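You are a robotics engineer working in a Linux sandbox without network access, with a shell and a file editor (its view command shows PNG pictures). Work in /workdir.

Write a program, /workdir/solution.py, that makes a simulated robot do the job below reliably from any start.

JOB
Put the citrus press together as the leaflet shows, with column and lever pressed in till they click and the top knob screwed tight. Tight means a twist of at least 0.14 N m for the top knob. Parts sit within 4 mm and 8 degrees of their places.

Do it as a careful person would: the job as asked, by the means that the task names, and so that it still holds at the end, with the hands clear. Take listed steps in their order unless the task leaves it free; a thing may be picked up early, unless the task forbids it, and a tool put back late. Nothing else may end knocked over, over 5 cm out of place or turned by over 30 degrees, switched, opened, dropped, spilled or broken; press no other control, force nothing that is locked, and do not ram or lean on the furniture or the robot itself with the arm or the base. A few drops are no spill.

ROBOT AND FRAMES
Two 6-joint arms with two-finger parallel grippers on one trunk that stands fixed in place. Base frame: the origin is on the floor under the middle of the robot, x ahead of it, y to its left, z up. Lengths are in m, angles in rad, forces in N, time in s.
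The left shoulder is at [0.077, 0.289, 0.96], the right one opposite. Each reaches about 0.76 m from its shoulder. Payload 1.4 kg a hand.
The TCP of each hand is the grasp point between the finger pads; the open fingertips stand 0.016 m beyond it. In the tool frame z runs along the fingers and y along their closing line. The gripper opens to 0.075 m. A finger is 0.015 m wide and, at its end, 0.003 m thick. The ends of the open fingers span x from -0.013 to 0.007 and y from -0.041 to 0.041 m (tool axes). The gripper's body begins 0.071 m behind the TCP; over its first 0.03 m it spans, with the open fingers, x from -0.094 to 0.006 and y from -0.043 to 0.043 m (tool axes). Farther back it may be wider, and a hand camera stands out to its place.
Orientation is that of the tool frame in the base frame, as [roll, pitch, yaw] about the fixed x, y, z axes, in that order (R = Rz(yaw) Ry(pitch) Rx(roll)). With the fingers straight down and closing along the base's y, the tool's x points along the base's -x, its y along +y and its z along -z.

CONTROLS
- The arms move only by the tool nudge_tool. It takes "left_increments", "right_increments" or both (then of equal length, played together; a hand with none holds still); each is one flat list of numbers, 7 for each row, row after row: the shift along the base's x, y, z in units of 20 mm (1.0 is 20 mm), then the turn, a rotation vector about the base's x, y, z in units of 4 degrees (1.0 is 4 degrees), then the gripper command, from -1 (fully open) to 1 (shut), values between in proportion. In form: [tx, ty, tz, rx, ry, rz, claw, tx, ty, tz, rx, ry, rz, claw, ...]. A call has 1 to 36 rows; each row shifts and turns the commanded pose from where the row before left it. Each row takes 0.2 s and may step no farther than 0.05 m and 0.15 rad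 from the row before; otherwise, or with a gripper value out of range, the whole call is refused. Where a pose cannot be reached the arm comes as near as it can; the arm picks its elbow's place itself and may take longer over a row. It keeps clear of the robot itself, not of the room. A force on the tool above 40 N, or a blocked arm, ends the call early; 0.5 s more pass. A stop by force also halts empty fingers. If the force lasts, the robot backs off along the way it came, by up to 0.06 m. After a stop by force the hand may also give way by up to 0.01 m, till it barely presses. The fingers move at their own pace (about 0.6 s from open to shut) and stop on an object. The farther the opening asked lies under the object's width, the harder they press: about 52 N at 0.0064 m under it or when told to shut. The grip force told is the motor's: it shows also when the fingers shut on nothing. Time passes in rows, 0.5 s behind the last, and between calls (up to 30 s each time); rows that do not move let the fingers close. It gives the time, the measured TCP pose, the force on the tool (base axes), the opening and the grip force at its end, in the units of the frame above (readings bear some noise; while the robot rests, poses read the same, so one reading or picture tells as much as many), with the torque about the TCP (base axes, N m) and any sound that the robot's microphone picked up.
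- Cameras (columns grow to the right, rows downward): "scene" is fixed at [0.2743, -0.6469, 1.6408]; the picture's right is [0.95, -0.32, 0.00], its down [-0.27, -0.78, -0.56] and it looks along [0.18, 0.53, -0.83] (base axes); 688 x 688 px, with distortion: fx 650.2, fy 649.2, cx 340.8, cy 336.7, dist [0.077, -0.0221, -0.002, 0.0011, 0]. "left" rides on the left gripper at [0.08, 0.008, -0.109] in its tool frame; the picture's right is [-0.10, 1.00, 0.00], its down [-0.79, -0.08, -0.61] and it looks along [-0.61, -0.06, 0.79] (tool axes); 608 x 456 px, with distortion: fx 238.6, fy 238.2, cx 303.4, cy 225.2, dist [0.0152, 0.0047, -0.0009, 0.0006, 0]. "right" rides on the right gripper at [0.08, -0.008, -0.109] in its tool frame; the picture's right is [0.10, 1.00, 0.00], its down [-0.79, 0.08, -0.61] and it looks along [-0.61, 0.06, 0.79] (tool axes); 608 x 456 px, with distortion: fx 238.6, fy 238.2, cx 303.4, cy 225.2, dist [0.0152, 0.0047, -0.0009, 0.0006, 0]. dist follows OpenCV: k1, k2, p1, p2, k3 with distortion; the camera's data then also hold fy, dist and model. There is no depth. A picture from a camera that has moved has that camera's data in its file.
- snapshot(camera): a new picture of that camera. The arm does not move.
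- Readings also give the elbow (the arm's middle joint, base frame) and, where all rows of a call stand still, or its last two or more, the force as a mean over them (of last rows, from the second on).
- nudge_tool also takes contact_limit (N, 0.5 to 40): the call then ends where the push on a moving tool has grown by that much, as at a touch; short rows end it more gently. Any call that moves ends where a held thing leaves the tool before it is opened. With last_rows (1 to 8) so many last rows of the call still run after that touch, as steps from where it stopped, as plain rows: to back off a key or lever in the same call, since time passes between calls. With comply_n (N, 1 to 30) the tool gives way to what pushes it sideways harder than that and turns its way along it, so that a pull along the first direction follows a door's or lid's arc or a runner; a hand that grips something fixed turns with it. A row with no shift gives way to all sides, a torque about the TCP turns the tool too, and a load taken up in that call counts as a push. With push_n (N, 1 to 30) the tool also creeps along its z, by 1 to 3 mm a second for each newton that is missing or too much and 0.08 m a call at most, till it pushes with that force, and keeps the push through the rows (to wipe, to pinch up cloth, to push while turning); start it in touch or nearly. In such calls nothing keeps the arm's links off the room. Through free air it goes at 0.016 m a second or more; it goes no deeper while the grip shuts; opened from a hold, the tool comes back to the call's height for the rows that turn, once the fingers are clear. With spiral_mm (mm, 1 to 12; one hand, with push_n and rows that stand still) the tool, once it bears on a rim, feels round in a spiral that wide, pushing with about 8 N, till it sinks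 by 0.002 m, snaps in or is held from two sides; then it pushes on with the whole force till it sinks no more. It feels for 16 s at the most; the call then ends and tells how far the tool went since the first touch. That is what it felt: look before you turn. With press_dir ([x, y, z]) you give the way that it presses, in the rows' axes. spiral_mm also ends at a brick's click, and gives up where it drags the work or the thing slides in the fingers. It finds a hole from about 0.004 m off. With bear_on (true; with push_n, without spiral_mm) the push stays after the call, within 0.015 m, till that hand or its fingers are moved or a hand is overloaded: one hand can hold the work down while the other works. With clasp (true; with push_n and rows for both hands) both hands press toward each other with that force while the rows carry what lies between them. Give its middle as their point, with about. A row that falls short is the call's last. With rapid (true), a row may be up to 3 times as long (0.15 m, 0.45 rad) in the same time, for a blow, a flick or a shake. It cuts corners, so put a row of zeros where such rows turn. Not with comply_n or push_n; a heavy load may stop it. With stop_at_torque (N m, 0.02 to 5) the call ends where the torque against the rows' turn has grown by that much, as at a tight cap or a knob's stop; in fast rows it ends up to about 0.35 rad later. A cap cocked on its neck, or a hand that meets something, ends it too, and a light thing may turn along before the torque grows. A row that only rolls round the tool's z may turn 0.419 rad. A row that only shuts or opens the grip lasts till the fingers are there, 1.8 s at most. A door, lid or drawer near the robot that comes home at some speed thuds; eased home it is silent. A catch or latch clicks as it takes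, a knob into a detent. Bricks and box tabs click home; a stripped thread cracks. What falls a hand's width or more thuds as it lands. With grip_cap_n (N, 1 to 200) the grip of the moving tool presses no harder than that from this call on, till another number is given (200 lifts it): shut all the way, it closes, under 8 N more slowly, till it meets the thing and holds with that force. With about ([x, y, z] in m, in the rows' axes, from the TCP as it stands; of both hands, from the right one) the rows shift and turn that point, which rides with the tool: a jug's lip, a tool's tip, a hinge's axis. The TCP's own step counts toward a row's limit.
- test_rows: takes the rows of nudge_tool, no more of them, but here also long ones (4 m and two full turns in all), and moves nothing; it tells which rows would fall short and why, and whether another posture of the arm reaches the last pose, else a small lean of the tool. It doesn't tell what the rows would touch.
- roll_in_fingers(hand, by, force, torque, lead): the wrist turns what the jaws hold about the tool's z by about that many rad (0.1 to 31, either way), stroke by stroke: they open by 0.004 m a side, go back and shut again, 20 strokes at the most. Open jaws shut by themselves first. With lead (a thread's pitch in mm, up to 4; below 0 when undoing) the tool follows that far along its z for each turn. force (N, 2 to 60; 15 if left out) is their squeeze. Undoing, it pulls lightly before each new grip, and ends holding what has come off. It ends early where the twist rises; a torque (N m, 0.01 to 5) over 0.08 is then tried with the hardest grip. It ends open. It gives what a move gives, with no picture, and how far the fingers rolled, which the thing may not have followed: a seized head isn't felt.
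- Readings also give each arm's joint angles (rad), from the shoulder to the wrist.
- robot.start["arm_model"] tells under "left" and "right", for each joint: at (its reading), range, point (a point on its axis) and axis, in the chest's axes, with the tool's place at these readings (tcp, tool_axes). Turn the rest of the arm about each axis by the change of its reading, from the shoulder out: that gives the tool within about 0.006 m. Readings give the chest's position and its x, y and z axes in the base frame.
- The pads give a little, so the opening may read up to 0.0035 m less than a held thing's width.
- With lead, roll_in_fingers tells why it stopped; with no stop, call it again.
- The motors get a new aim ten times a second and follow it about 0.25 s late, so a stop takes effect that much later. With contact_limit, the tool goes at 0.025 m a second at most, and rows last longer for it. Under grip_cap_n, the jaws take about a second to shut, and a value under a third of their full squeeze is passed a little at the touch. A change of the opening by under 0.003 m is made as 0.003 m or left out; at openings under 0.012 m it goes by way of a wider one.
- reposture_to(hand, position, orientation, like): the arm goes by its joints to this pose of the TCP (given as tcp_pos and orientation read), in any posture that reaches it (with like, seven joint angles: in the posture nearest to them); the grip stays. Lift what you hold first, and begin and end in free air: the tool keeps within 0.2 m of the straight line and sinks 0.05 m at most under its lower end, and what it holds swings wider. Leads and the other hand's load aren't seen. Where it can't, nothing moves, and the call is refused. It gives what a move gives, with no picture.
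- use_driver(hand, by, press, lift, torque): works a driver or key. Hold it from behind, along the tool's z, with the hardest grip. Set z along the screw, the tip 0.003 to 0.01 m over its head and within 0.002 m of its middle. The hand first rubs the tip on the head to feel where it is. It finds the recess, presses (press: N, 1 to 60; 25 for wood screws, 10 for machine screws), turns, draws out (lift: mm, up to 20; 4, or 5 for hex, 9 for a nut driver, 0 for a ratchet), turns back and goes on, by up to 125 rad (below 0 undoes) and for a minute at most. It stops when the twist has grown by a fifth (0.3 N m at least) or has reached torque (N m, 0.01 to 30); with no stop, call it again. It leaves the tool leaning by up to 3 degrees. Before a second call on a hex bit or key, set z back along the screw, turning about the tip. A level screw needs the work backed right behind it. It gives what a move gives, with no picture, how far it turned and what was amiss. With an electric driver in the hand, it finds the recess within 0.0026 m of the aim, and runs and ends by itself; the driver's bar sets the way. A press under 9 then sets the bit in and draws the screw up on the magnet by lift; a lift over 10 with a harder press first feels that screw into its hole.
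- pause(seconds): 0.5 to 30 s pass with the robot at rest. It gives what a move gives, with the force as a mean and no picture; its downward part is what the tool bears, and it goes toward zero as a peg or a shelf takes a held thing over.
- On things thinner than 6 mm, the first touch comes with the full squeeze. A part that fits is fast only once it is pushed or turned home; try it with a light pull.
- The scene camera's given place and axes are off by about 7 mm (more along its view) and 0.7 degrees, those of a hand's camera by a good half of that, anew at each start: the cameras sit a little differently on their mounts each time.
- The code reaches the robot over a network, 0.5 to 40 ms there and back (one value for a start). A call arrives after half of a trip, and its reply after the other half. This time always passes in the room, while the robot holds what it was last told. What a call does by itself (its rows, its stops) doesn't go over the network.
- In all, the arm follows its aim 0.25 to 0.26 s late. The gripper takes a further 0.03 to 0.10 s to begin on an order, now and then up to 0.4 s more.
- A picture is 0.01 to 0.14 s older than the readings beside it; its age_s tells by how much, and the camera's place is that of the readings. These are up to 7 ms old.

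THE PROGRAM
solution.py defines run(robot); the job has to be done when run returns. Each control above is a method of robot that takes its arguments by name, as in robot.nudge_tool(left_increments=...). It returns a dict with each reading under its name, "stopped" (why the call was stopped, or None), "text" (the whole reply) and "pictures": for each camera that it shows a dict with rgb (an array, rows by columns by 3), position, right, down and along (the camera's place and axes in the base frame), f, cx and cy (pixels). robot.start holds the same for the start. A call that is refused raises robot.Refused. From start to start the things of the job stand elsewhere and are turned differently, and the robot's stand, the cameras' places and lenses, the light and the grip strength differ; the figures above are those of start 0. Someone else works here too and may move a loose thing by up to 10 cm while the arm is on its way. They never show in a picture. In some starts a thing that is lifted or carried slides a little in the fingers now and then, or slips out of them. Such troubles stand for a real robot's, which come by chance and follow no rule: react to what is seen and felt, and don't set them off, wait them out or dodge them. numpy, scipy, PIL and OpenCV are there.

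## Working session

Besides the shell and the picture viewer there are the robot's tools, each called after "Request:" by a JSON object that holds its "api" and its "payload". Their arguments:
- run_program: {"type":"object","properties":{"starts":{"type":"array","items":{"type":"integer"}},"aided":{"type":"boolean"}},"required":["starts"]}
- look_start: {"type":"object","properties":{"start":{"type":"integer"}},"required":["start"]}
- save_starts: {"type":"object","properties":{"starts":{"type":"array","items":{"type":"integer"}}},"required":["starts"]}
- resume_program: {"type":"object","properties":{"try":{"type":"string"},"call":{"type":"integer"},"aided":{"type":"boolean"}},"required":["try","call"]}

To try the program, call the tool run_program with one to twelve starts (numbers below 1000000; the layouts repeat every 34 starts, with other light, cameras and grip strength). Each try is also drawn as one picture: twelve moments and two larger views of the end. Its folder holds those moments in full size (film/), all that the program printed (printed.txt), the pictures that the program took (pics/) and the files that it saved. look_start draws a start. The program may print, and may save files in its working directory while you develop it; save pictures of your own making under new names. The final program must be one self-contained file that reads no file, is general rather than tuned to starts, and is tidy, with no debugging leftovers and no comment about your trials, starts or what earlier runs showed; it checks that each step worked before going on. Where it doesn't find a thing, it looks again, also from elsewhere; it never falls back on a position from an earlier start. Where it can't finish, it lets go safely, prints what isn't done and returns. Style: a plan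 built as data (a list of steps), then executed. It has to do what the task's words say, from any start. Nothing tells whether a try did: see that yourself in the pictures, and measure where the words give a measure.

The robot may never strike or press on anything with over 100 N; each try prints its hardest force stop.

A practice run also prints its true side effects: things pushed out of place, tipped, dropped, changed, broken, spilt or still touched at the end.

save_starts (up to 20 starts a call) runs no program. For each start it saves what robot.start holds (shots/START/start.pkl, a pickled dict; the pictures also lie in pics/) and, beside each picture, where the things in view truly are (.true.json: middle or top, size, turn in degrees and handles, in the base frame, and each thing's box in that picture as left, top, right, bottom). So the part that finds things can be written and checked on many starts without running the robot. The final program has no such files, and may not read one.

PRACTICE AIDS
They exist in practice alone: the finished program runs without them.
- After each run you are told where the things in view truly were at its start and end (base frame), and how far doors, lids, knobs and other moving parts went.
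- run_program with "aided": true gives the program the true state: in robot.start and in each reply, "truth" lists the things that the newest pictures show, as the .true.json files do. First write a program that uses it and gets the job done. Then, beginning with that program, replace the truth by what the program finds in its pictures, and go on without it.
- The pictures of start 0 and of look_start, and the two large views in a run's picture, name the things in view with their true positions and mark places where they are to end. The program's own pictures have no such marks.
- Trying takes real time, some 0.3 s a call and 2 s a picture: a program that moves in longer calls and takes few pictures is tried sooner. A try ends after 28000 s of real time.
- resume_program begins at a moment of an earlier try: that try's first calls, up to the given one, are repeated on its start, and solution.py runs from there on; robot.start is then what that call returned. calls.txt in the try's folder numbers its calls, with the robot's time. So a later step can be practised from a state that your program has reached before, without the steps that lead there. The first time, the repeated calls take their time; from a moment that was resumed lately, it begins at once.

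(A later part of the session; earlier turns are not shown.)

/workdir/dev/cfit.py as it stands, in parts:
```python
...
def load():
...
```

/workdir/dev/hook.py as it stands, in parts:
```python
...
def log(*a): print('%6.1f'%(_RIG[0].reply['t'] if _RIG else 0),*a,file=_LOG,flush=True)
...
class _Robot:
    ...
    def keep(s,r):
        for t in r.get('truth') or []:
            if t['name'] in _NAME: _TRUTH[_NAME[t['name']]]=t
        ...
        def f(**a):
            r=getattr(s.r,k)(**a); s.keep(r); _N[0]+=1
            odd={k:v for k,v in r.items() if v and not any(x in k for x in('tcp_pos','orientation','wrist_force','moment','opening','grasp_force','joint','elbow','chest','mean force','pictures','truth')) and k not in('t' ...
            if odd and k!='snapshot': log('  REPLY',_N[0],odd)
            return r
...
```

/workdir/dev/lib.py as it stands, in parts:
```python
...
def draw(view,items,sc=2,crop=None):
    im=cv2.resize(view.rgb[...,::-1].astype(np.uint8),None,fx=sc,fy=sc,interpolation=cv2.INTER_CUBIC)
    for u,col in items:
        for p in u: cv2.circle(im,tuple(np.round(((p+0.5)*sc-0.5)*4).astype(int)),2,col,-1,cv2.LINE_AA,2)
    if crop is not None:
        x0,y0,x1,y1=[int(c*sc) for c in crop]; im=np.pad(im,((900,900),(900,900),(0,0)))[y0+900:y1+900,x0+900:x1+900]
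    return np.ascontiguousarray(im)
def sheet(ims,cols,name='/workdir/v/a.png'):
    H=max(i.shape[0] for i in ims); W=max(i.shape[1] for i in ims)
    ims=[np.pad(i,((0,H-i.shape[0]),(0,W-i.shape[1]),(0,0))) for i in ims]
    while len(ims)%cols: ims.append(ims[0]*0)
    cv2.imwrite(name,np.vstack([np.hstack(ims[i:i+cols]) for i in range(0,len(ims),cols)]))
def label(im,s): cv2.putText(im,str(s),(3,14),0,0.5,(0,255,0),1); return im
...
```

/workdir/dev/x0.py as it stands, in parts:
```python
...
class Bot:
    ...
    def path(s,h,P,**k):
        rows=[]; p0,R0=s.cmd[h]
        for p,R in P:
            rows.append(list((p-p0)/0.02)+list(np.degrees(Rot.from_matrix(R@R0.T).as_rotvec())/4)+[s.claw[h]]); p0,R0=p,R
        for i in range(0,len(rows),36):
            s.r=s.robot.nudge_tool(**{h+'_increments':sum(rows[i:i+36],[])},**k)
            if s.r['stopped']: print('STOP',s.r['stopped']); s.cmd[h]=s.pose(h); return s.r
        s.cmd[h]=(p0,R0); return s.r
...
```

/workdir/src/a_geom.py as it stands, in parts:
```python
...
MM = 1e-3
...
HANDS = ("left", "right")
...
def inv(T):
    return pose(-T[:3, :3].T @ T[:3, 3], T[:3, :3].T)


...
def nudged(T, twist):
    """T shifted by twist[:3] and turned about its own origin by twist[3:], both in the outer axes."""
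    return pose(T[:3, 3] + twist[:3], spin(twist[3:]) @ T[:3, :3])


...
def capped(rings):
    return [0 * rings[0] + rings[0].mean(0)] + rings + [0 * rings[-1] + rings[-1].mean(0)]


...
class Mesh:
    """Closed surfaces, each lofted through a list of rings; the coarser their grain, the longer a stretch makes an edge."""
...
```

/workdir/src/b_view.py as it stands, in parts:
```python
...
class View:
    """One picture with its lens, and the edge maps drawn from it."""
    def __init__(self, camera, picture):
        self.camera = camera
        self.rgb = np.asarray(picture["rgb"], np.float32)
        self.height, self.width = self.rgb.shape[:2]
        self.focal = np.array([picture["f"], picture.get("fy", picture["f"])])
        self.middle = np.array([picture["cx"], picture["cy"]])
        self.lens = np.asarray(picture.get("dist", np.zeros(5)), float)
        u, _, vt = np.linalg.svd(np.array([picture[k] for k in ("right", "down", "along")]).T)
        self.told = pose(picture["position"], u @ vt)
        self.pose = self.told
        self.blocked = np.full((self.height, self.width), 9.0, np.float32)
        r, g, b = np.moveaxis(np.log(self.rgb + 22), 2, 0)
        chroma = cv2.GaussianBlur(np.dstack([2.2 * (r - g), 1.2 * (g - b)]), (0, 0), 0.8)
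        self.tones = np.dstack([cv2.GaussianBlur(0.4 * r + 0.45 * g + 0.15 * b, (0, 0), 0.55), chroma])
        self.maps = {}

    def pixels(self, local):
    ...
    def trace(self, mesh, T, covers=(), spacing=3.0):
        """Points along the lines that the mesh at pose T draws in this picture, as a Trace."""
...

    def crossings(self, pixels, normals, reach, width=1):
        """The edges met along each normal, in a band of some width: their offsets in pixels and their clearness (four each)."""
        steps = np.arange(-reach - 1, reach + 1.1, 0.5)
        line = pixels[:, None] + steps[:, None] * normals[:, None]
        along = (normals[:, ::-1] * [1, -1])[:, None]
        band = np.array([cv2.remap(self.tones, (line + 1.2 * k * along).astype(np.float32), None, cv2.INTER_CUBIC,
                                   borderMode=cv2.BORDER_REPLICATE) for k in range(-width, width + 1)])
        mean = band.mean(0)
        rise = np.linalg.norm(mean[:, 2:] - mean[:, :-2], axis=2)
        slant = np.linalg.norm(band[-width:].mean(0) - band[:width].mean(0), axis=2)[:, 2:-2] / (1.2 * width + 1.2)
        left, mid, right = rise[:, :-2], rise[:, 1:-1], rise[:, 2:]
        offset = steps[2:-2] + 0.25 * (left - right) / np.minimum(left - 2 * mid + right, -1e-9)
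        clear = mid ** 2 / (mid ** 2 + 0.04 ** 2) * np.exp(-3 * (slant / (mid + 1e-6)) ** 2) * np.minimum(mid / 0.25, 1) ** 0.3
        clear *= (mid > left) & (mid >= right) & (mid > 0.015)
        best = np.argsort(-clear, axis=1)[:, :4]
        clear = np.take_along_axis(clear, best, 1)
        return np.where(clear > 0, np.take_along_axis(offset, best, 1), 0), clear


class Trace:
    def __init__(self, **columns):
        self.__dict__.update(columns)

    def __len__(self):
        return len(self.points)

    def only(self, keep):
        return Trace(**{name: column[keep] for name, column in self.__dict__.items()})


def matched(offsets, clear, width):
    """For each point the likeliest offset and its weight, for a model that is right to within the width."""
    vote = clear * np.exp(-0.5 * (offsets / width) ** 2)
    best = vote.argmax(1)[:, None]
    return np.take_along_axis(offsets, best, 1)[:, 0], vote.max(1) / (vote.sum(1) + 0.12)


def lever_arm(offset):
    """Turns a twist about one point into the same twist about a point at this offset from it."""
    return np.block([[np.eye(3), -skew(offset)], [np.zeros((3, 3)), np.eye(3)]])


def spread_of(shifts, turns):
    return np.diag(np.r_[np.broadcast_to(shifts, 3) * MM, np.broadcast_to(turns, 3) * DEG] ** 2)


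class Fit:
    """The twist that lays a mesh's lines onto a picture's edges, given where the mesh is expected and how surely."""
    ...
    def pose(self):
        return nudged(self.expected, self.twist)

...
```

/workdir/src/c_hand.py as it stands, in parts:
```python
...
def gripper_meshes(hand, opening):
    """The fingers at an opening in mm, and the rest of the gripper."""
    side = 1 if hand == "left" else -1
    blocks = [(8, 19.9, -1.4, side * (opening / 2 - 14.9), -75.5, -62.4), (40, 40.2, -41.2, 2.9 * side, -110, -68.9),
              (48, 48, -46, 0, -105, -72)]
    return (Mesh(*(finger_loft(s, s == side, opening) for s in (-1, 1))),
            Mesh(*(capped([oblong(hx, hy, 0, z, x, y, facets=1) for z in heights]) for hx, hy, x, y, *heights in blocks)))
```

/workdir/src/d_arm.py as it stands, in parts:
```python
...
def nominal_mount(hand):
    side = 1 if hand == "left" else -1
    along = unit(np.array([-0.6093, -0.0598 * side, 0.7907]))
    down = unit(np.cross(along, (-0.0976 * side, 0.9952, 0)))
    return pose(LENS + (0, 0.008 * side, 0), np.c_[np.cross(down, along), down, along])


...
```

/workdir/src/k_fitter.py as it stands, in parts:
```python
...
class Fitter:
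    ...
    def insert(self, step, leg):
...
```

View /workdir/v/a.png

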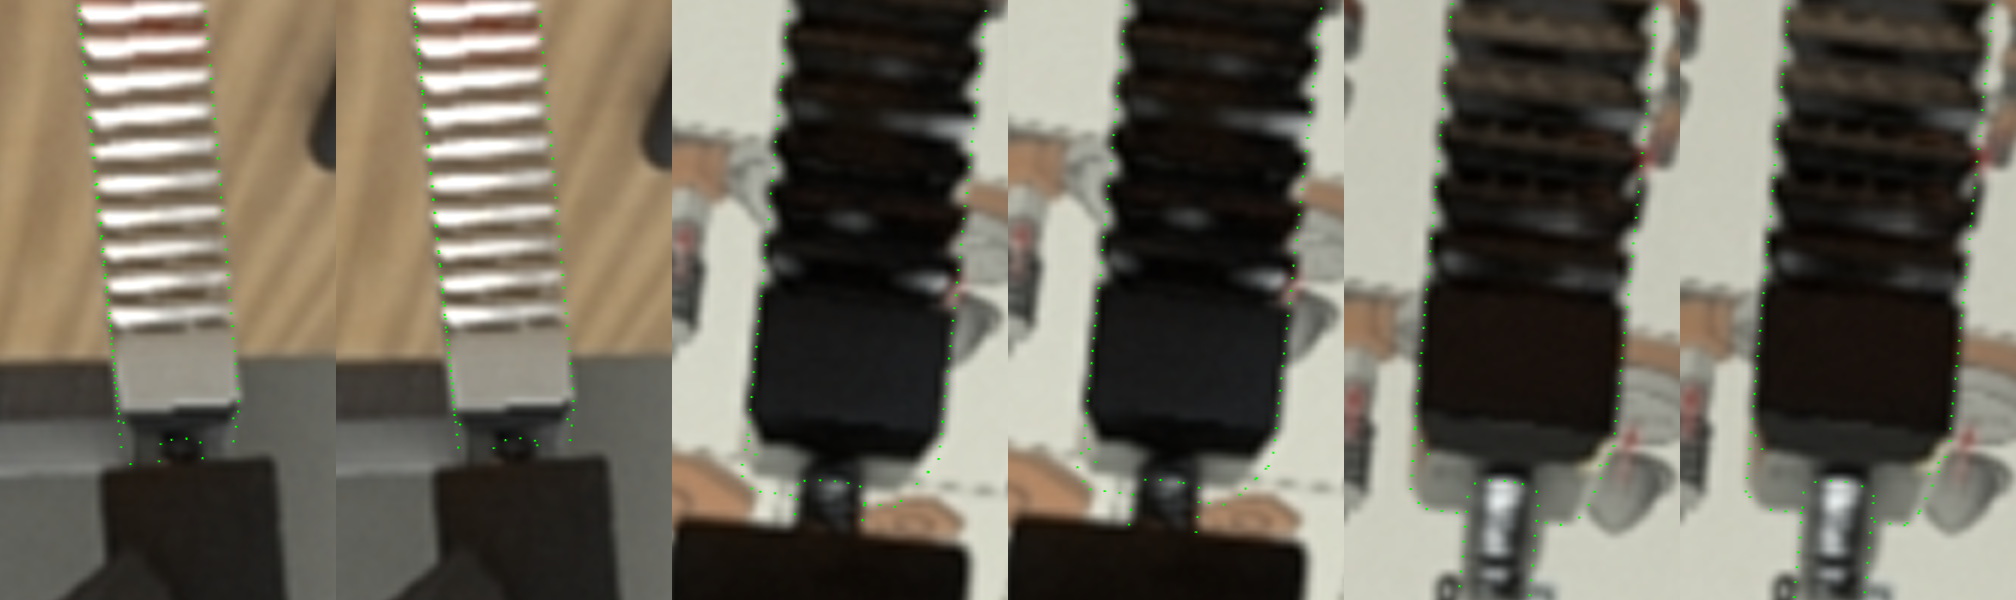

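```bash
cd /workdir; cat > /tmp/a.py <<'E'
import sys; sys.path.insert(0,'/workdir/dev')
from lib import *
from scipy.optimize import least_squares
from scipy.special import erf
def esf(f,box):
    im=cv2.imread(f).astype(float).mean(2); x0,y0,x1,y1=box; P=im[y0:y1,x0:x1]; Y,X=np.mgrid[0:y1-y0,0:x1-x0]
    out=[]
    for g in (0.5,1,1.5,2.2):
        def m(p): d=(X-p[0])-p[1]*(Y-Y.mean()); return (p[2]**g+(p[3]**g-p[2]**g)*(0.5+0.5*erf(d/p[4]/1.414)))**(1/g)
        gx=abs(np.diff(P,axis=1)).argmax(1); k=np.polyfit(np.arange(len(gx))-Y.mean(),gx+.5,1)
        r=least_squares(lambda p:(m(p)-P).ravel(),[k[1],k[0],P[:,0].mean(),P[:,-1].mean(),1])
        out.append((g,round(np.sqrt(np.mean(r.fun**2)),2),round(r.x[0],2),round(r.x[4],2)))
    print(f[-20:],P[:,0].mean().round(),P[:,-1].mean().round(),out)
fs=sorted(glob.glob('/workdir/runs/016_start8/pics/*right.png'))
esf(fs[-1],(240,250,272,275)); esf(fs[-1],(350,240,385,275))
for s in (0,1,2,3,4,5):
  for c in ('left','right'):
    im=cv2.imread(f'/workdir/shots/{s}/pics/000_{c}.png').astype(float).mean(2)
    y=250; x=150+abs(np.diff(im[y,150:225])).argmax(); 
    esf(f'/workdir/shots/{s}/pics/000_{c}.png',(x-8,y-5,x+9,y+5))
E
python /tmp/a.py 2>&1 | sed 's/np.float64//g'
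```

```text
8/pics/151_right.png 20.0 52.0 [(0.5, (1.15), (27.83), (0.73)), (1, (1.14), (27.93), (0.72)), (1.5, (1.14), (28.04), (0.72)), (2.2, (1.14), (28.17), (0.71))]
8/pics/151_right.png 20.0 128.0 [(0.5, (1.57), (22.16), (0.95)), (1, (1.53), (22.41), (0.91)), (1.5, (1.49), (22.63), (0.87)), (2.2, (1.47), (22.87), (0.82))]
/0/pics/000_left.png 134.0 29.0 [(0.5, (20.21), (9.58), (1.13)), (1, (20.21), (9.36), (1.1)), (1.5, (20.22), (9.17), (1.07)), (2.2, (20.22), (8.93), (1.03))]
0/pics/000_right.png 146.0 41.0 [(0.5, (2.01), (9.94), (1.61)), (1, (1.89), (9.59), (1.57)), (1.5, (1.81), (9.28), (1.52)), (2.2, (1.73), (8.91), (1.45))]
/1/pics/000_left.png 109.0 26.0 [(0.5, (7.8), (9.28), (1.37)), (1, (7.78), (8.98), (1.34)), (1.5, (7.76), (8.72), (1.3)), (2.2, (7.75), (8.39), (1.24))]
1/pics/000_right.png 103.0 33.0 [(0.5, (3.27), (8.98), (0.48)), (1, (3.25), (8.9), (0.47)), (1.5, (3.24), (8.83), (0.47)), (2.2, (3.22), (8.74), (0.45))]
/2/pics/000_left.png 112.0 25.0 [(0.5, (7.5), (9.18), (0.77)), (1, (7.49), (9.01), (0.75)), (1.5, (7.5), (8.86), (0.73)), (2.2, (7.5), (8.67), (0.7))]
2/pics/000_right.png 106.0 28.0 [(0.5, (1.98), (9.03), (0.97)), (1, (1.95), (8.84), (0.95)), (1.5, (1.93), (8.66), (0.93)), (2.2, (1.91), (8.45), (0.89))]
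/3/pics/000_left.png 48.0 106.0 [(0.5, (28.87), (2.87), (2.91)), (1, (28.87), (3.59), (2.76)), (1.5, (28.87), (4.17), (2.63)), (2.2, (28.86), (4.83), (2.46))]
3/pics/000_right.png 120.0 32.0 [(0.5, (2.78), (9.94), (1.05)), (1, (2.75), (9.71), (1.02)), (1.5, (2.73), (9.5), (0.99)), (2.2, (2.71), (9.26), (0.94))]
/4/pics/000_left.png 113.0 31.0 [(0.5, (6.2), (8.79), (0.41)), (1, (6.2), (8.71), (0.4)), (1.5, (6.19), (8.64), (0.4)), (2.2, (6.18), (8.55), (0.38))]
4/pics/000_right.png 96.0 22.0 [(0.5, (2.24), (9.76), (0.8)), (1, (2.23), (9.57), (0.77)), (1.5, (2.21), (9.4), (0.74)), (2.2, (2.21), (9.21), (0.7))]
/5/pics/000_left.png 133.0 27.0 [(0.5, (2.81), (8.89), (0.9)), (1, (2.79), (8.69), (0.87)), (1.5, (2.79), (8.51), (0.85)), (2.2, (2.78), (8.3), (0.8))]
5/pics/000_right.png 134.0 29.0 [(0.5, (6.27), (9.54), (0.86)), (1, (6.25), (9.33), (0.83)), (1.5, (6.24), (9.14), (0.8)), (2.2, (6.24), (8.93), (0.76))]
```

```bash
cd /workdir; python - <<'E'
import pickle
L=pickle.load(open('runs/006_start19/log.pkl','rb'))
for e in L[:4]:
    print(type(e), e.keys() if isinstance(e,dict) else [ (list(x.keys()) if isinstance(x,dict) else x) for x in e])
E
cat dev/gfit.py | head -40; cat dev/e2.py
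```

```text
<class 'dict'> dict_keys(['cam', 'tag', 'pic', 'truth', 'r'])
<class 'dict'> dict_keys(['cam', 'tag', 'pic', 'truth', 'r'])
<class 'dict'> dict_keys(['cam', 'tag', 'pic', 'truth', 'r'])
<class 'dict'> dict_keys(['cam', 'tag', 'pic', 'truth', 'r'])
from lib import *
G=dict(xf=7,i0=0,i1=0.6,i2=4.7,o0=2.6,o1=7.7,o2=25,o3=25,z0=16,z1=-9.5,z2=-50,z3=-60,b0=-4,b1=-24,bm=-44,b2=-69,b3=-85,zr=-61,zs=-67.5,yr=35,rx=-2,rz=-68,ry=41,rc=3,oa=24,za=-47)
def lofts(g,mirror):
    def finger(s,rack):
        o2,z2=(g['oa'],g['za']) if rack else (g['o2'],g['z2'])
        zm=-30; om=g['o1']+(o2-g['o1'])*(zm-g['z1'])/(z2-g['z1'])
        inn=lambda z: np.interp(-z,[-g['z0'],-g['z1'],60],[g['i0'],g['i1'],g['i2']])
        rings=[]
        for z,o,b in ((g['zs'] if rack else g['z3'],o2 if rack else g['o3'],g['b3']),(z2,o2,g['b2']),(zm,om,g['bm']),(g['z1'],g['o1'],g['b1']),(g['z0'],g['o0'],g['b0'])):
            r=np.array([(g['xf'],inn(z),z),(g['xf'],o,z),(b,o if z<-55 else inn(z)+2.6,z),(b,inn(z),z)])*[1,s,1]
            rings.append(r if s>0 else r[::-1])
        out=[capped(rings)]
        if rack: out.append(capped([oblong(8,(g['yr']+5)/2,0,z,x=g['xf']-8.2,y=-s*(g['yr']-5)/2,facets=1) for z in (g['zs']-8,g['zr'])]))
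        return out
    rail=[capped([oblong(40,g['ry'],0,z,x=g['rx']-40,y=g['rc']*(1 if mirror else -1),facets=1) for z in (-110,g['rz'])])]
    return [finger(-1,not mirror),finger(1,mirror),rail]
def nominal(h):
    s=1 if h=='left' else -1
    al=unit(np.array([-0.6093,-0.0598*s,0.7907])); r=np.array([-0.0976*s,0.9952,0]); r=unit(r-al*(al@r))
    return pose([0.08,0.008*s,-0.109],np.array([r,np.cross(al,r),al]).T)
if __name__=='__main__':
    V=[]
    for run in ('006_start19','006_start3'):
        for l in pickle.load(open(f'runs/{run}/log.pkl','rb'))[:12]: V.append((run+l['cam'],View(l['cam'],l['pic']),l['r'][l['cam']+'_opening']))
    acc={'left':[],'right':[]}
    for i in range(34):
        s=pickle.load(open(f'shots/{i}/start.pkl','rb'))
        for h in HANDS:
            v=View(h,s['pictures'][h]); v.rgb=v.rgb.astype(np.uint8); V.append((f'{i}{h}',v,0.075))
            acc[h].append(twist_between(nominal(h),inv(pose(s[h+'_tcp_pos'],Rotation.from_euler('xyz',s[h+'_orientation']).as_matrix()))@v.told))
    for h in HANDS: print(h,np.mean(acc[h],0)*1e3)
    groups=sorted({g for g,_,_ in V}); X={g:np.zeros(6) for g in groups}; K=list(G); g=dict(G)
    for gr,v,op in V:
        if op<0.07: continue
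        v.pose=nominal(v.camera); m=int(v.camera=='left'); Ms=[Mesh(*x) for x in lofts(g,m)]; Ts=[shift(y=-op/2),shift(y=op/2),shift()]; W=[];N=[]
        for j in range(2):
            tr=v.trace(Ms[j],Ts[j],[(Ms[k],Ts[k]) for k in range(3) if k!=j],5); tr=tr.only(tr.points[:,2]>-0.064); w,u,nm,_=v.place(tr,Ts[j]); W.append(w);N.append(nm)
        W=np.vstack(W);N=np.vstack(N); a=np.arange(-12,12.1,1.5)*MM; D=np.array(list(itertools.product(a,a,a)))
        sc=v.strength(v.project(W[None]-D[:,None]),N,3).mean(1); X[gr]=np.r_[D[sc.argmax()],0,0,0]; v.maps={}
    for it,(reach,width) in enumerate([(6,3),(6,3),(8,3),(8,3),(5,2),(4,1.2),(3,0.8),(3,0.7),(3,0.7),(3,0.7),(3,0.7)]):
def run(robot):
    b=Bot(robot); T={t['name']:t for t in robot.start['truth']}
    park={'left':([0.3,0.5,1.0],ori(30,20)),'right':([0.3,-0.6,1.0],ori(-40,20))}
    for h in SH:
        b.goto(h,[0.5,0.35*(1 if h=='left' else -1),1.15],ori(0,75))
        for c in (-1,-0.5,0,0.5,1,-1): b.grip(h,c); b.snap(h,'fingers')
    # one gripper seen by the other
    b.goto('left',[0.40,0.10,1.0],ori(-30,0))
    for p,R in (([0.42,-0.10,1.12],ori(60,70)),([0.42,-0.10,1.04],ori(60,70)),([0.42,-0.1,1.2],ori(60,60)),([0.52,-0.05,1.1],ori(80,60))):
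        if b.goto('right',p,R): b.snap('right','other')
    b.goto('right',[0.42,-0.10,1.10],ori(60,70))
    for az in (-75,-120,15,60):
        if b.goto('left',[0.40,0.12,0.98],ori(az,0)): b.snap('right','other'); b.snap('scene','other')
    for h in SH: b.goto(h,*park[h])
    for name,t in T.items():
        if 'leaf' in name: continue
        c=np.array(t['centre']); h='left' if c[1]>-0.03 else 'right'; o='left' if h=='right' else 'right'
        if abs(b.cmd[o][0][1])<0.45: b.goto(o,*park[o])
        az0=np.degrees(np.arctan2(*(c-SH[h])[1::-1]))
        big=max(t['size'])>0.1
        for da,tilt,off in ((-100,-15,16),(-100,35,10),(-50,40,10),(0,5,12),(0,45,10),(50,40,10),(100,35,10),(100,-15,16)):
            R=ori(az0+da,tilt); d=R@[-np.sin(D(off)),0,np.cos(D(off))]
            for dist in np.arange(0.21 if big else 0.15,0.4,0.01):
                cam=c-d*dist; p=cam-R@[0.08,0,-0.109]
                if p[2]>0.83 and cam[2]>0.84: break
            if p[0]>0.56 or not b.goto(h,p,R): print('no',name,da,tilt); continue
            b.snap(h,name)
    b.save()
```

```bash
cd /workdir; python - <<'E'
s=open('src/b_view.py').read()
old=s[s.index('    def crossings('):s.index('class Trace:')]
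new='''    def crossings(self, pixels, normals, reach, width=1):
        """The edges met along each normal, in a band of some width: their offsets in pixels and their clearness (four each)."""
        steps = np.arange(-reach - 2.5, reach + 2.6, 0.5)
        line = pixels[:, None] + steps[:, None] * normals[:, None]
        along = (normals[:, ::-1] * [1, -1])[:, None]
        band, light = (np.array([cv2.remap(layer, (line + 1.2 * k * along).astype(np.float32), None, cv2.INTER_CUBIC,
                                           borderMode=cv2.BORDER_REPLICATE) for k in range(-width, width + 1)])
                       for layer in (self.tones, self.light))
        mean, light = band.mean(0)[:, 3:-3], light.mean(0)
        rise = np.linalg.norm(mean[:, 2:] - mean[:, :-2], axis=2)
        slant = np.linalg.norm(band[-width:].mean(0) - band[:width].mean(0), axis=2)[:, 5:-5] / (1.2 * width + 1.2)
        mid = rise[:, 1:-1]
        clear = mid ** 2 / (mid ** 2 + 0.04 ** 2) * np.exp(-3 * (slant / (mid + 1e-6)) ** 2) * np.minimum(mid / 0.25, 1) ** 0.3
        clear *= (mid > rise[:, :-2]) & (mid >= rise[:, 2:]) & (mid > 0.015)
        best = np.argsort(-clear, axis=1)[:, :4]
        clear = np.take_along_axis(clear, best, 1)
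        return np.where(clear > 0, steps[0] + 0.5 * steepest(light, best + 5), 0), clear


def steepest(light, near):
    """Where profiles of linear light are steepest near the given samples. A lens blurs in linear light, so edges lie there."""
    rows, window = np.arange(len(light))[:, None, None], near[..., None] + np.arange(-4, 5)
    slope = light[rows, window + 1] - light[rows, window - 1]
    slope = (slope * (slope[:, :, 4] / (light[rows[..., 0], near] + 0.01) ** 2)[:, :, None]).sum(-1)
    left, mid, right = slope[..., :-2], slope[..., 1:-1], slope[..., 2:]
    peak = (mid >= left) & (mid >= right)
    places = np.arange(-3, 4) + np.where(peak, 0.5 * (left - right) / np.minimum(left - 2 * mid + right, -1e-12), 9)
    place = np.take_along_axis(places, abs(places).argmin(-1)[..., None], -1)[..., 0]
    return near + np.where(peak.any(-1), place, np.sign(right - left)[..., 3])


'''
s=s.replace(old,new)
s=s.replace("        self.maps = {}\n","        self.light = cv2.GaussianBlur(((self.rgb + 14) / 269) ** 2.4, (0, 0), 0.55)\n        self.maps = {}\n",1)
open('src/b_view.py','w').write(s)
E
cat > dev/sfit.py <<'E'
from lib import *
def shapefit(P,lofts,items,prior,fixed=(),rounds=((4,1.6),(3,1.0),(2,0.8),(2,0.7),(2,0.7),(2,0.7)),sd=1.0,grain=1,keep=None):
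    """items: dicts view,T,group,arg,covers(fn or list); prior: group->doubt"""
    K=[k for k in P if k not in fixed]; p=dict(P); X={g:np.zeros(6) for g in prior}
    for it in items:
        if 'x0' in it: X[it['group']]=it['x0'].copy()
    for reach,width in rounds:
        ms={}
        for a in {it.get('arg') for it in items}:
            m=Mesh(*lofts(p,a),grain=grain); ms[a]=(m,np.stack([(np.vstack([r for l in lofts(p|{k:p[k]+0.01},a) for r in l])*MM-m.points)/0.01 for k in K],-1))
        H={g:np.zeros((6+len(K),)*2) for g in prior}; b={g:np.zeros(6+len(K)) for g in prior}; sup=[]
        for it in items:
            v,g=it['view'],it['group']; m,dP=ms[it.get('arg')]; T=nudged(it['T'],X[g]); cov=it.get('covers',())
            tr=v.trace(m,T,cov(T) if callable(cov) else cov,2.5)
            if keep: tr=tr.only(keep(tr.points))
            if len(tr)<12: continue
            u,n,mo=v.place(tr,T); off,cl=v.crossings(u,n,reach,grain); miss,w=matched(off,cl,width); sup.append((cl*np.exp(-0.5*(off/0.9)**2)).max(1).mean())
            rows=np.einsum('ni,nij->nj',n,mo); d=dP[tr.edges[:,0]]*(1-tr.part)[:,None,None]+dP[tr.edges[:,1]]*tr.part[:,None,None]
            J=np.hstack([rows,np.einsum('nj,njk->nk',rows[:,:3]@T[:3,:3],d)]); H[g]+=J.T*w@J; b[g]+=J.T*w@miss; it['last']=(u,n,miss,w)
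        S=np.eye(len(K))/sd**2; r=np.array([P[k]-p[k] for k in K])/sd**2; back={}
        for g in prior:
            Pi=np.linalg.inv(prior[g]); A=np.linalg.inv(H[g][:6,:6]+Pi); c=b[g][:6]-Pi@X[g]; Bm=H[g][:6,6:]
            S+=H[g][6:,6:]-Bm.T@A@Bm; r+=b[g][6:]-Bm.T@A@c; back[g]=(A,c,Bm)
        d=np.linalg.solve(S,r)
        for k,x in zip(K,d): p[k]+=x
        for g,(A,c,Bm) in back.items(): X[g]+=A@(c-Bm@d)
    e=np.sqrt(np.diag(np.linalg.inv(S)))
    print('n',len(sup),'support %.3f'%np.mean(sup),' '.join(f'{k}={p[k]:.2f}({p[k]-P[k]:+.1f}~{x:.2f})' for k,x in zip(K,e)))
    return p,X
E
cat > dev/gfit.py <<'E'
from sfit import *
G=dict(xf=6.8,i0=0,i1=0.5,i2=2.3,i3=4.5,o0=2.5,o1=7.3,o2=15.3,o3=24.6,o4=25.1,z0=15.9,z1=-10.9,z3=-52.3,b0=-5.4,b1=-27.6,b2=-46.9,b3=-71,oa=23.1,za=-49,ia=4.2)
def lofts(g,arg):
    hand,op=arg; out=[]
    for s in (-1,1):
        root=[(-67.5,5.2,g['oa'],-85),(g['za'],g['ia'],g['oa'],g['b3'])] if s==(1 if hand=='left' else -1) else [(-60.5,5.2,g['o4'],-85),(g['z3'],g['i3'],g['o3'],g['b3'])]
        rings=[]
        for z,i,o,b in root+[(-30,g['i2'],g['o2'],g['b2']),(g['z1'],g['i1'],g['o1'],g['b1']),(g['z0'],g['i0'],g['o0'],g['b0'])]:
            r=np.array([(g['xf'],i,z),(g['xf'],o,z),(b,o if z<-55 else i+2.6,z),(b,i,z)]); rings.append(((r+(0,op/2,0))*[1,s,1])[::s])
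        out.append(capped(rings))
    return out
items=[]; prior={}
def add(g,h,pic,op):
    v=View(h,pic); v.pose=nominal_mount(h); op=round(op*1e3,1); ax=np.kron(np.eye(2),v.pose[:3,:3]); L=lever_arm(-v.pose[:3,3])@ax
    prior[g]=L@spread_of((3,3,5.5),0.35)@L.T; body=gripper_meshes(h,op)[1]
    it=dict(view=v,T=np.eye(4),group=g,arg=(h,round(op) if op>74 else op),covers=lambda T:[(body,T)])
    if op>74: it['x0']=Fit(v,gripper_meshes(h,op)[0],np.eye(4),prior[g],[(body,np.eye(4))]).twist; v.maps={}
    items.append(it)
for run in ('006_start19','006_start3'):
    for l in pickle.load(open(f'/workdir/runs/{run}/log.pkl','rb'))[:12]: add(run+l['cam'],l['cam'],l['pic'],l['r'][l['cam']+'_opening'])
for i in range(34):
    s=pickle.load(open(f'/workdir/shots/{i}/start.pkl','rb'))
    for h in HANDS: add(f'{i}{h}',h,s['pictures'][h],0.075)
p,X=shapefit(G,lofts,items,prior,rounds=((4,1.6),(3,1.2),(3,1.0),(2,0.8),(2,0.7),(2,0.7),(2,0.7)))
print(np.mean(list(X.values()),0)*1e3,np.std(list(X.values()),0)*1e3)
E
cd dev; time python gfit.py
```

```text
n 92 support 0.753 xf=6.55(-0.3~0.31) i0=-0.58(-0.6~0.02) i1=0.41(-0.1~0.02) i2=1.48(-0.8~0.02) i3=4.97(+0.5~0.03) o0=2.45(-0.1~0.04) o1=7.09(-0.2~0.05) o2=15.09(-0.2~0.03) o3=24.72(+0.1~0.04) o4=24.95(-0.2~0.02) z0=15.18(-0.7~0.08) z1=-10.92(-0.0~0.16) z3=-52.21(+0.1~0.10) b0=-5.42(-0.0~0.33) b1=-29.08(-1.5~0.34) b2=-45.13(+1.8~0.32) b3=-74.28(-3.3~0.44) oa=22.69(-0.4~0.02) za=-49.10(-0.1~0.07) ia=3.54(-0.7~0.03)
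[ 0.38 -0.4  -1.08  1.54  2.95  1.9 ] [3.46 2.8  4.37 5.49 4.06 3.63]
real	0m23.016s
user	0m21.571s
sys	0m1.448s
```

```bash
cd /workdir/dev; sed -i 's/xf=6.8,i0=0/xf=6.8,i0=-0.3/; s/z0=15.9/z0=16/; s/items,prior,rounds/items,prior,fixed=("z0","xf"),sd=3,rounds/' gfit.py; cat >> gfit.py <<'E'
ims=[]
for it in items[:12]:
    u,n,miss,w=it['last']; v=it['view']; ims.append(label(draw(v,[(u,(0,255,0))],5,(270,180,340,240)) if it['arg'][1]<30 else draw(v,[(u,(0,255,0))],5,(u[u[:,1].argmin()][0]-35,180,u[u[:,1].argmin()][0]+35,240)),it['arg']))
sheet(ims,6)
E
python gfit.py
```

```text
n 92 support 0.750 i0=-0.38(-0.1~0.02) i1=0.49(-0.0~0.02) i2=1.58(-0.7~0.02) i3=5.08(+0.6~0.03) o0=2.52(+0.0~0.04) o1=7.22(-0.1~0.05) o2=15.28(-0.0~0.03) o3=24.86(+0.3~0.04) o4=24.97(-0.1~0.02) z1=-10.64(+0.3~0.16) z3=-52.29(+0.0~0.09) b0=-5.19(+0.2~0.12) b1=-28.86(-1.3~0.17) b2=-45.18(+1.7~0.11) b3=-75.07(-4.1~0.37) oa=22.80(-0.3~0.02) za=-48.97(+0.0~0.07) ia=3.65(-0.5~0.03)
[-0.12 -0.41 -1.03  1.54  0.76  1.88] [3.47 2.8  4.38 5.61 4.14 3.63]
```

View /workdir/v/a.png

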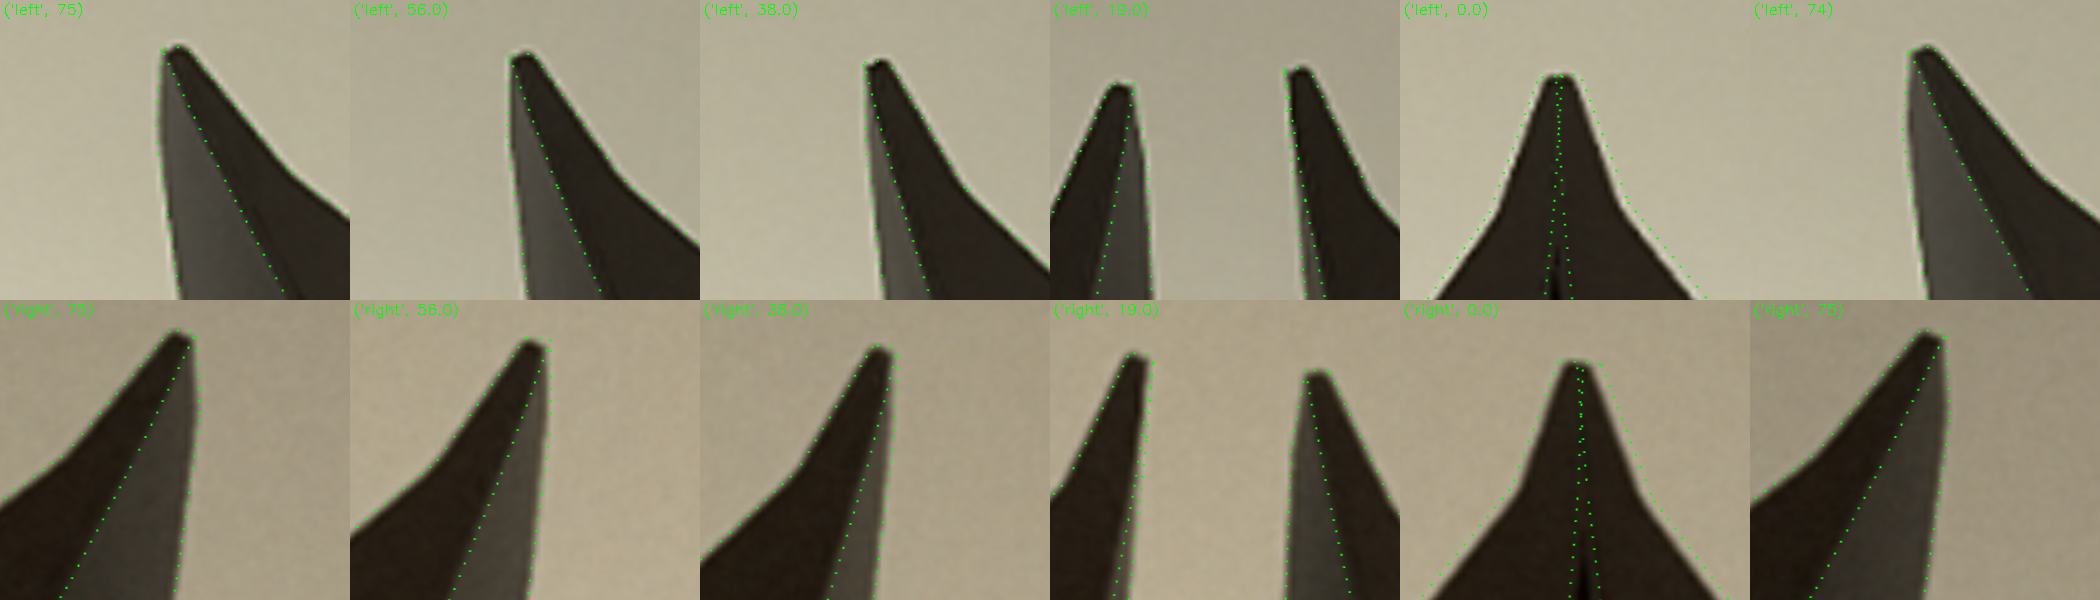

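```bash
cd /workdir/dev; python - <<'E'
s=open('gfit.py').read()
s=s[:s.index('ims=[]')].replace("[:12]: add(","[:12]:\n        if l['r'][l['cam']+'_opening']>0.005: add(")
s+='''
bias=[]
for it in items:
    u,n,miss,w=it['last']; v=it['view']; f=lambda p: cv2.remap(v.tones[...,0].copy(),p[None].astype(np.float32),None,1)[0]
    c=f(u+2.5*n)-f(u-2.5*n); k=(abs(c)>0.5)*w; bias.append((k*np.sign(c))@miss/(k.sum()+1e-9))
print(np.array(bias),np.std(bias))
'''
open('gfit.py','w').write(s)
E
python gfit.py
```

```text
n 88 support 0.773 i0=-0.36(-0.1~0.02) i1=0.53(+0.0~0.02) i2=1.63(-0.7~0.02) i3=5.13(+0.6~0.03) o0=2.60(+0.1~0.04) o1=7.28(-0.0~0.05) o2=15.35(+0.0~0.03) o3=24.91(+0.3~0.04) o4=25.00(-0.1~0.02) z1=-10.58(+0.3~0.16) z3=-52.27(+0.0~0.09) b0=-5.19(+0.2~0.12) b1=-28.92(-1.3~0.18) b2=-45.31(+1.6~0.11) b3=-75.16(-4.2~0.38) oa=22.84(-0.3~0.02) za=-48.87(+0.1~0.07) ia=3.72(-0.5~0.03)
[-0.2  -0.41 -1.    1.53  0.4   1.86] [3.47 2.81 4.38 5.54 4.14 3.68]
[-0.09  0.01  0.02 -0.02 -0.05  0.04  0.14  0.07  0.08  0.04  0.09  0.11  0.1   0.07  0.06 -0.    0.01 -0.   -0.04 -0.01  0.02 -0.   -0.    0.03  0.02  0.    0.03  0.04
  0.03  0.02 -0.01 -0.01 -0.01  0.02  0.01  0.01  0.03  0.04  0.03  0.02 -0.01  0.03  0.01  0.02  0.01  0.02  0.01  0.04 -0.01  0.01  0.03 -0.   -0.01 -0.01  0.02  0.01
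 -0.03 -0.    0.01  0.03  0.01  0.02 -0.    0.05 -0.    0.02  0.01 -0.01  0.04  0.04  0.05  0.04 -0.02  0.01  0.01  0.01  0.02  0.01  0.02 -0.    0.   -0.02 -0.03 -0.
  0.01  0.01 -0.03  0.  ] 0.03308509341186515
```

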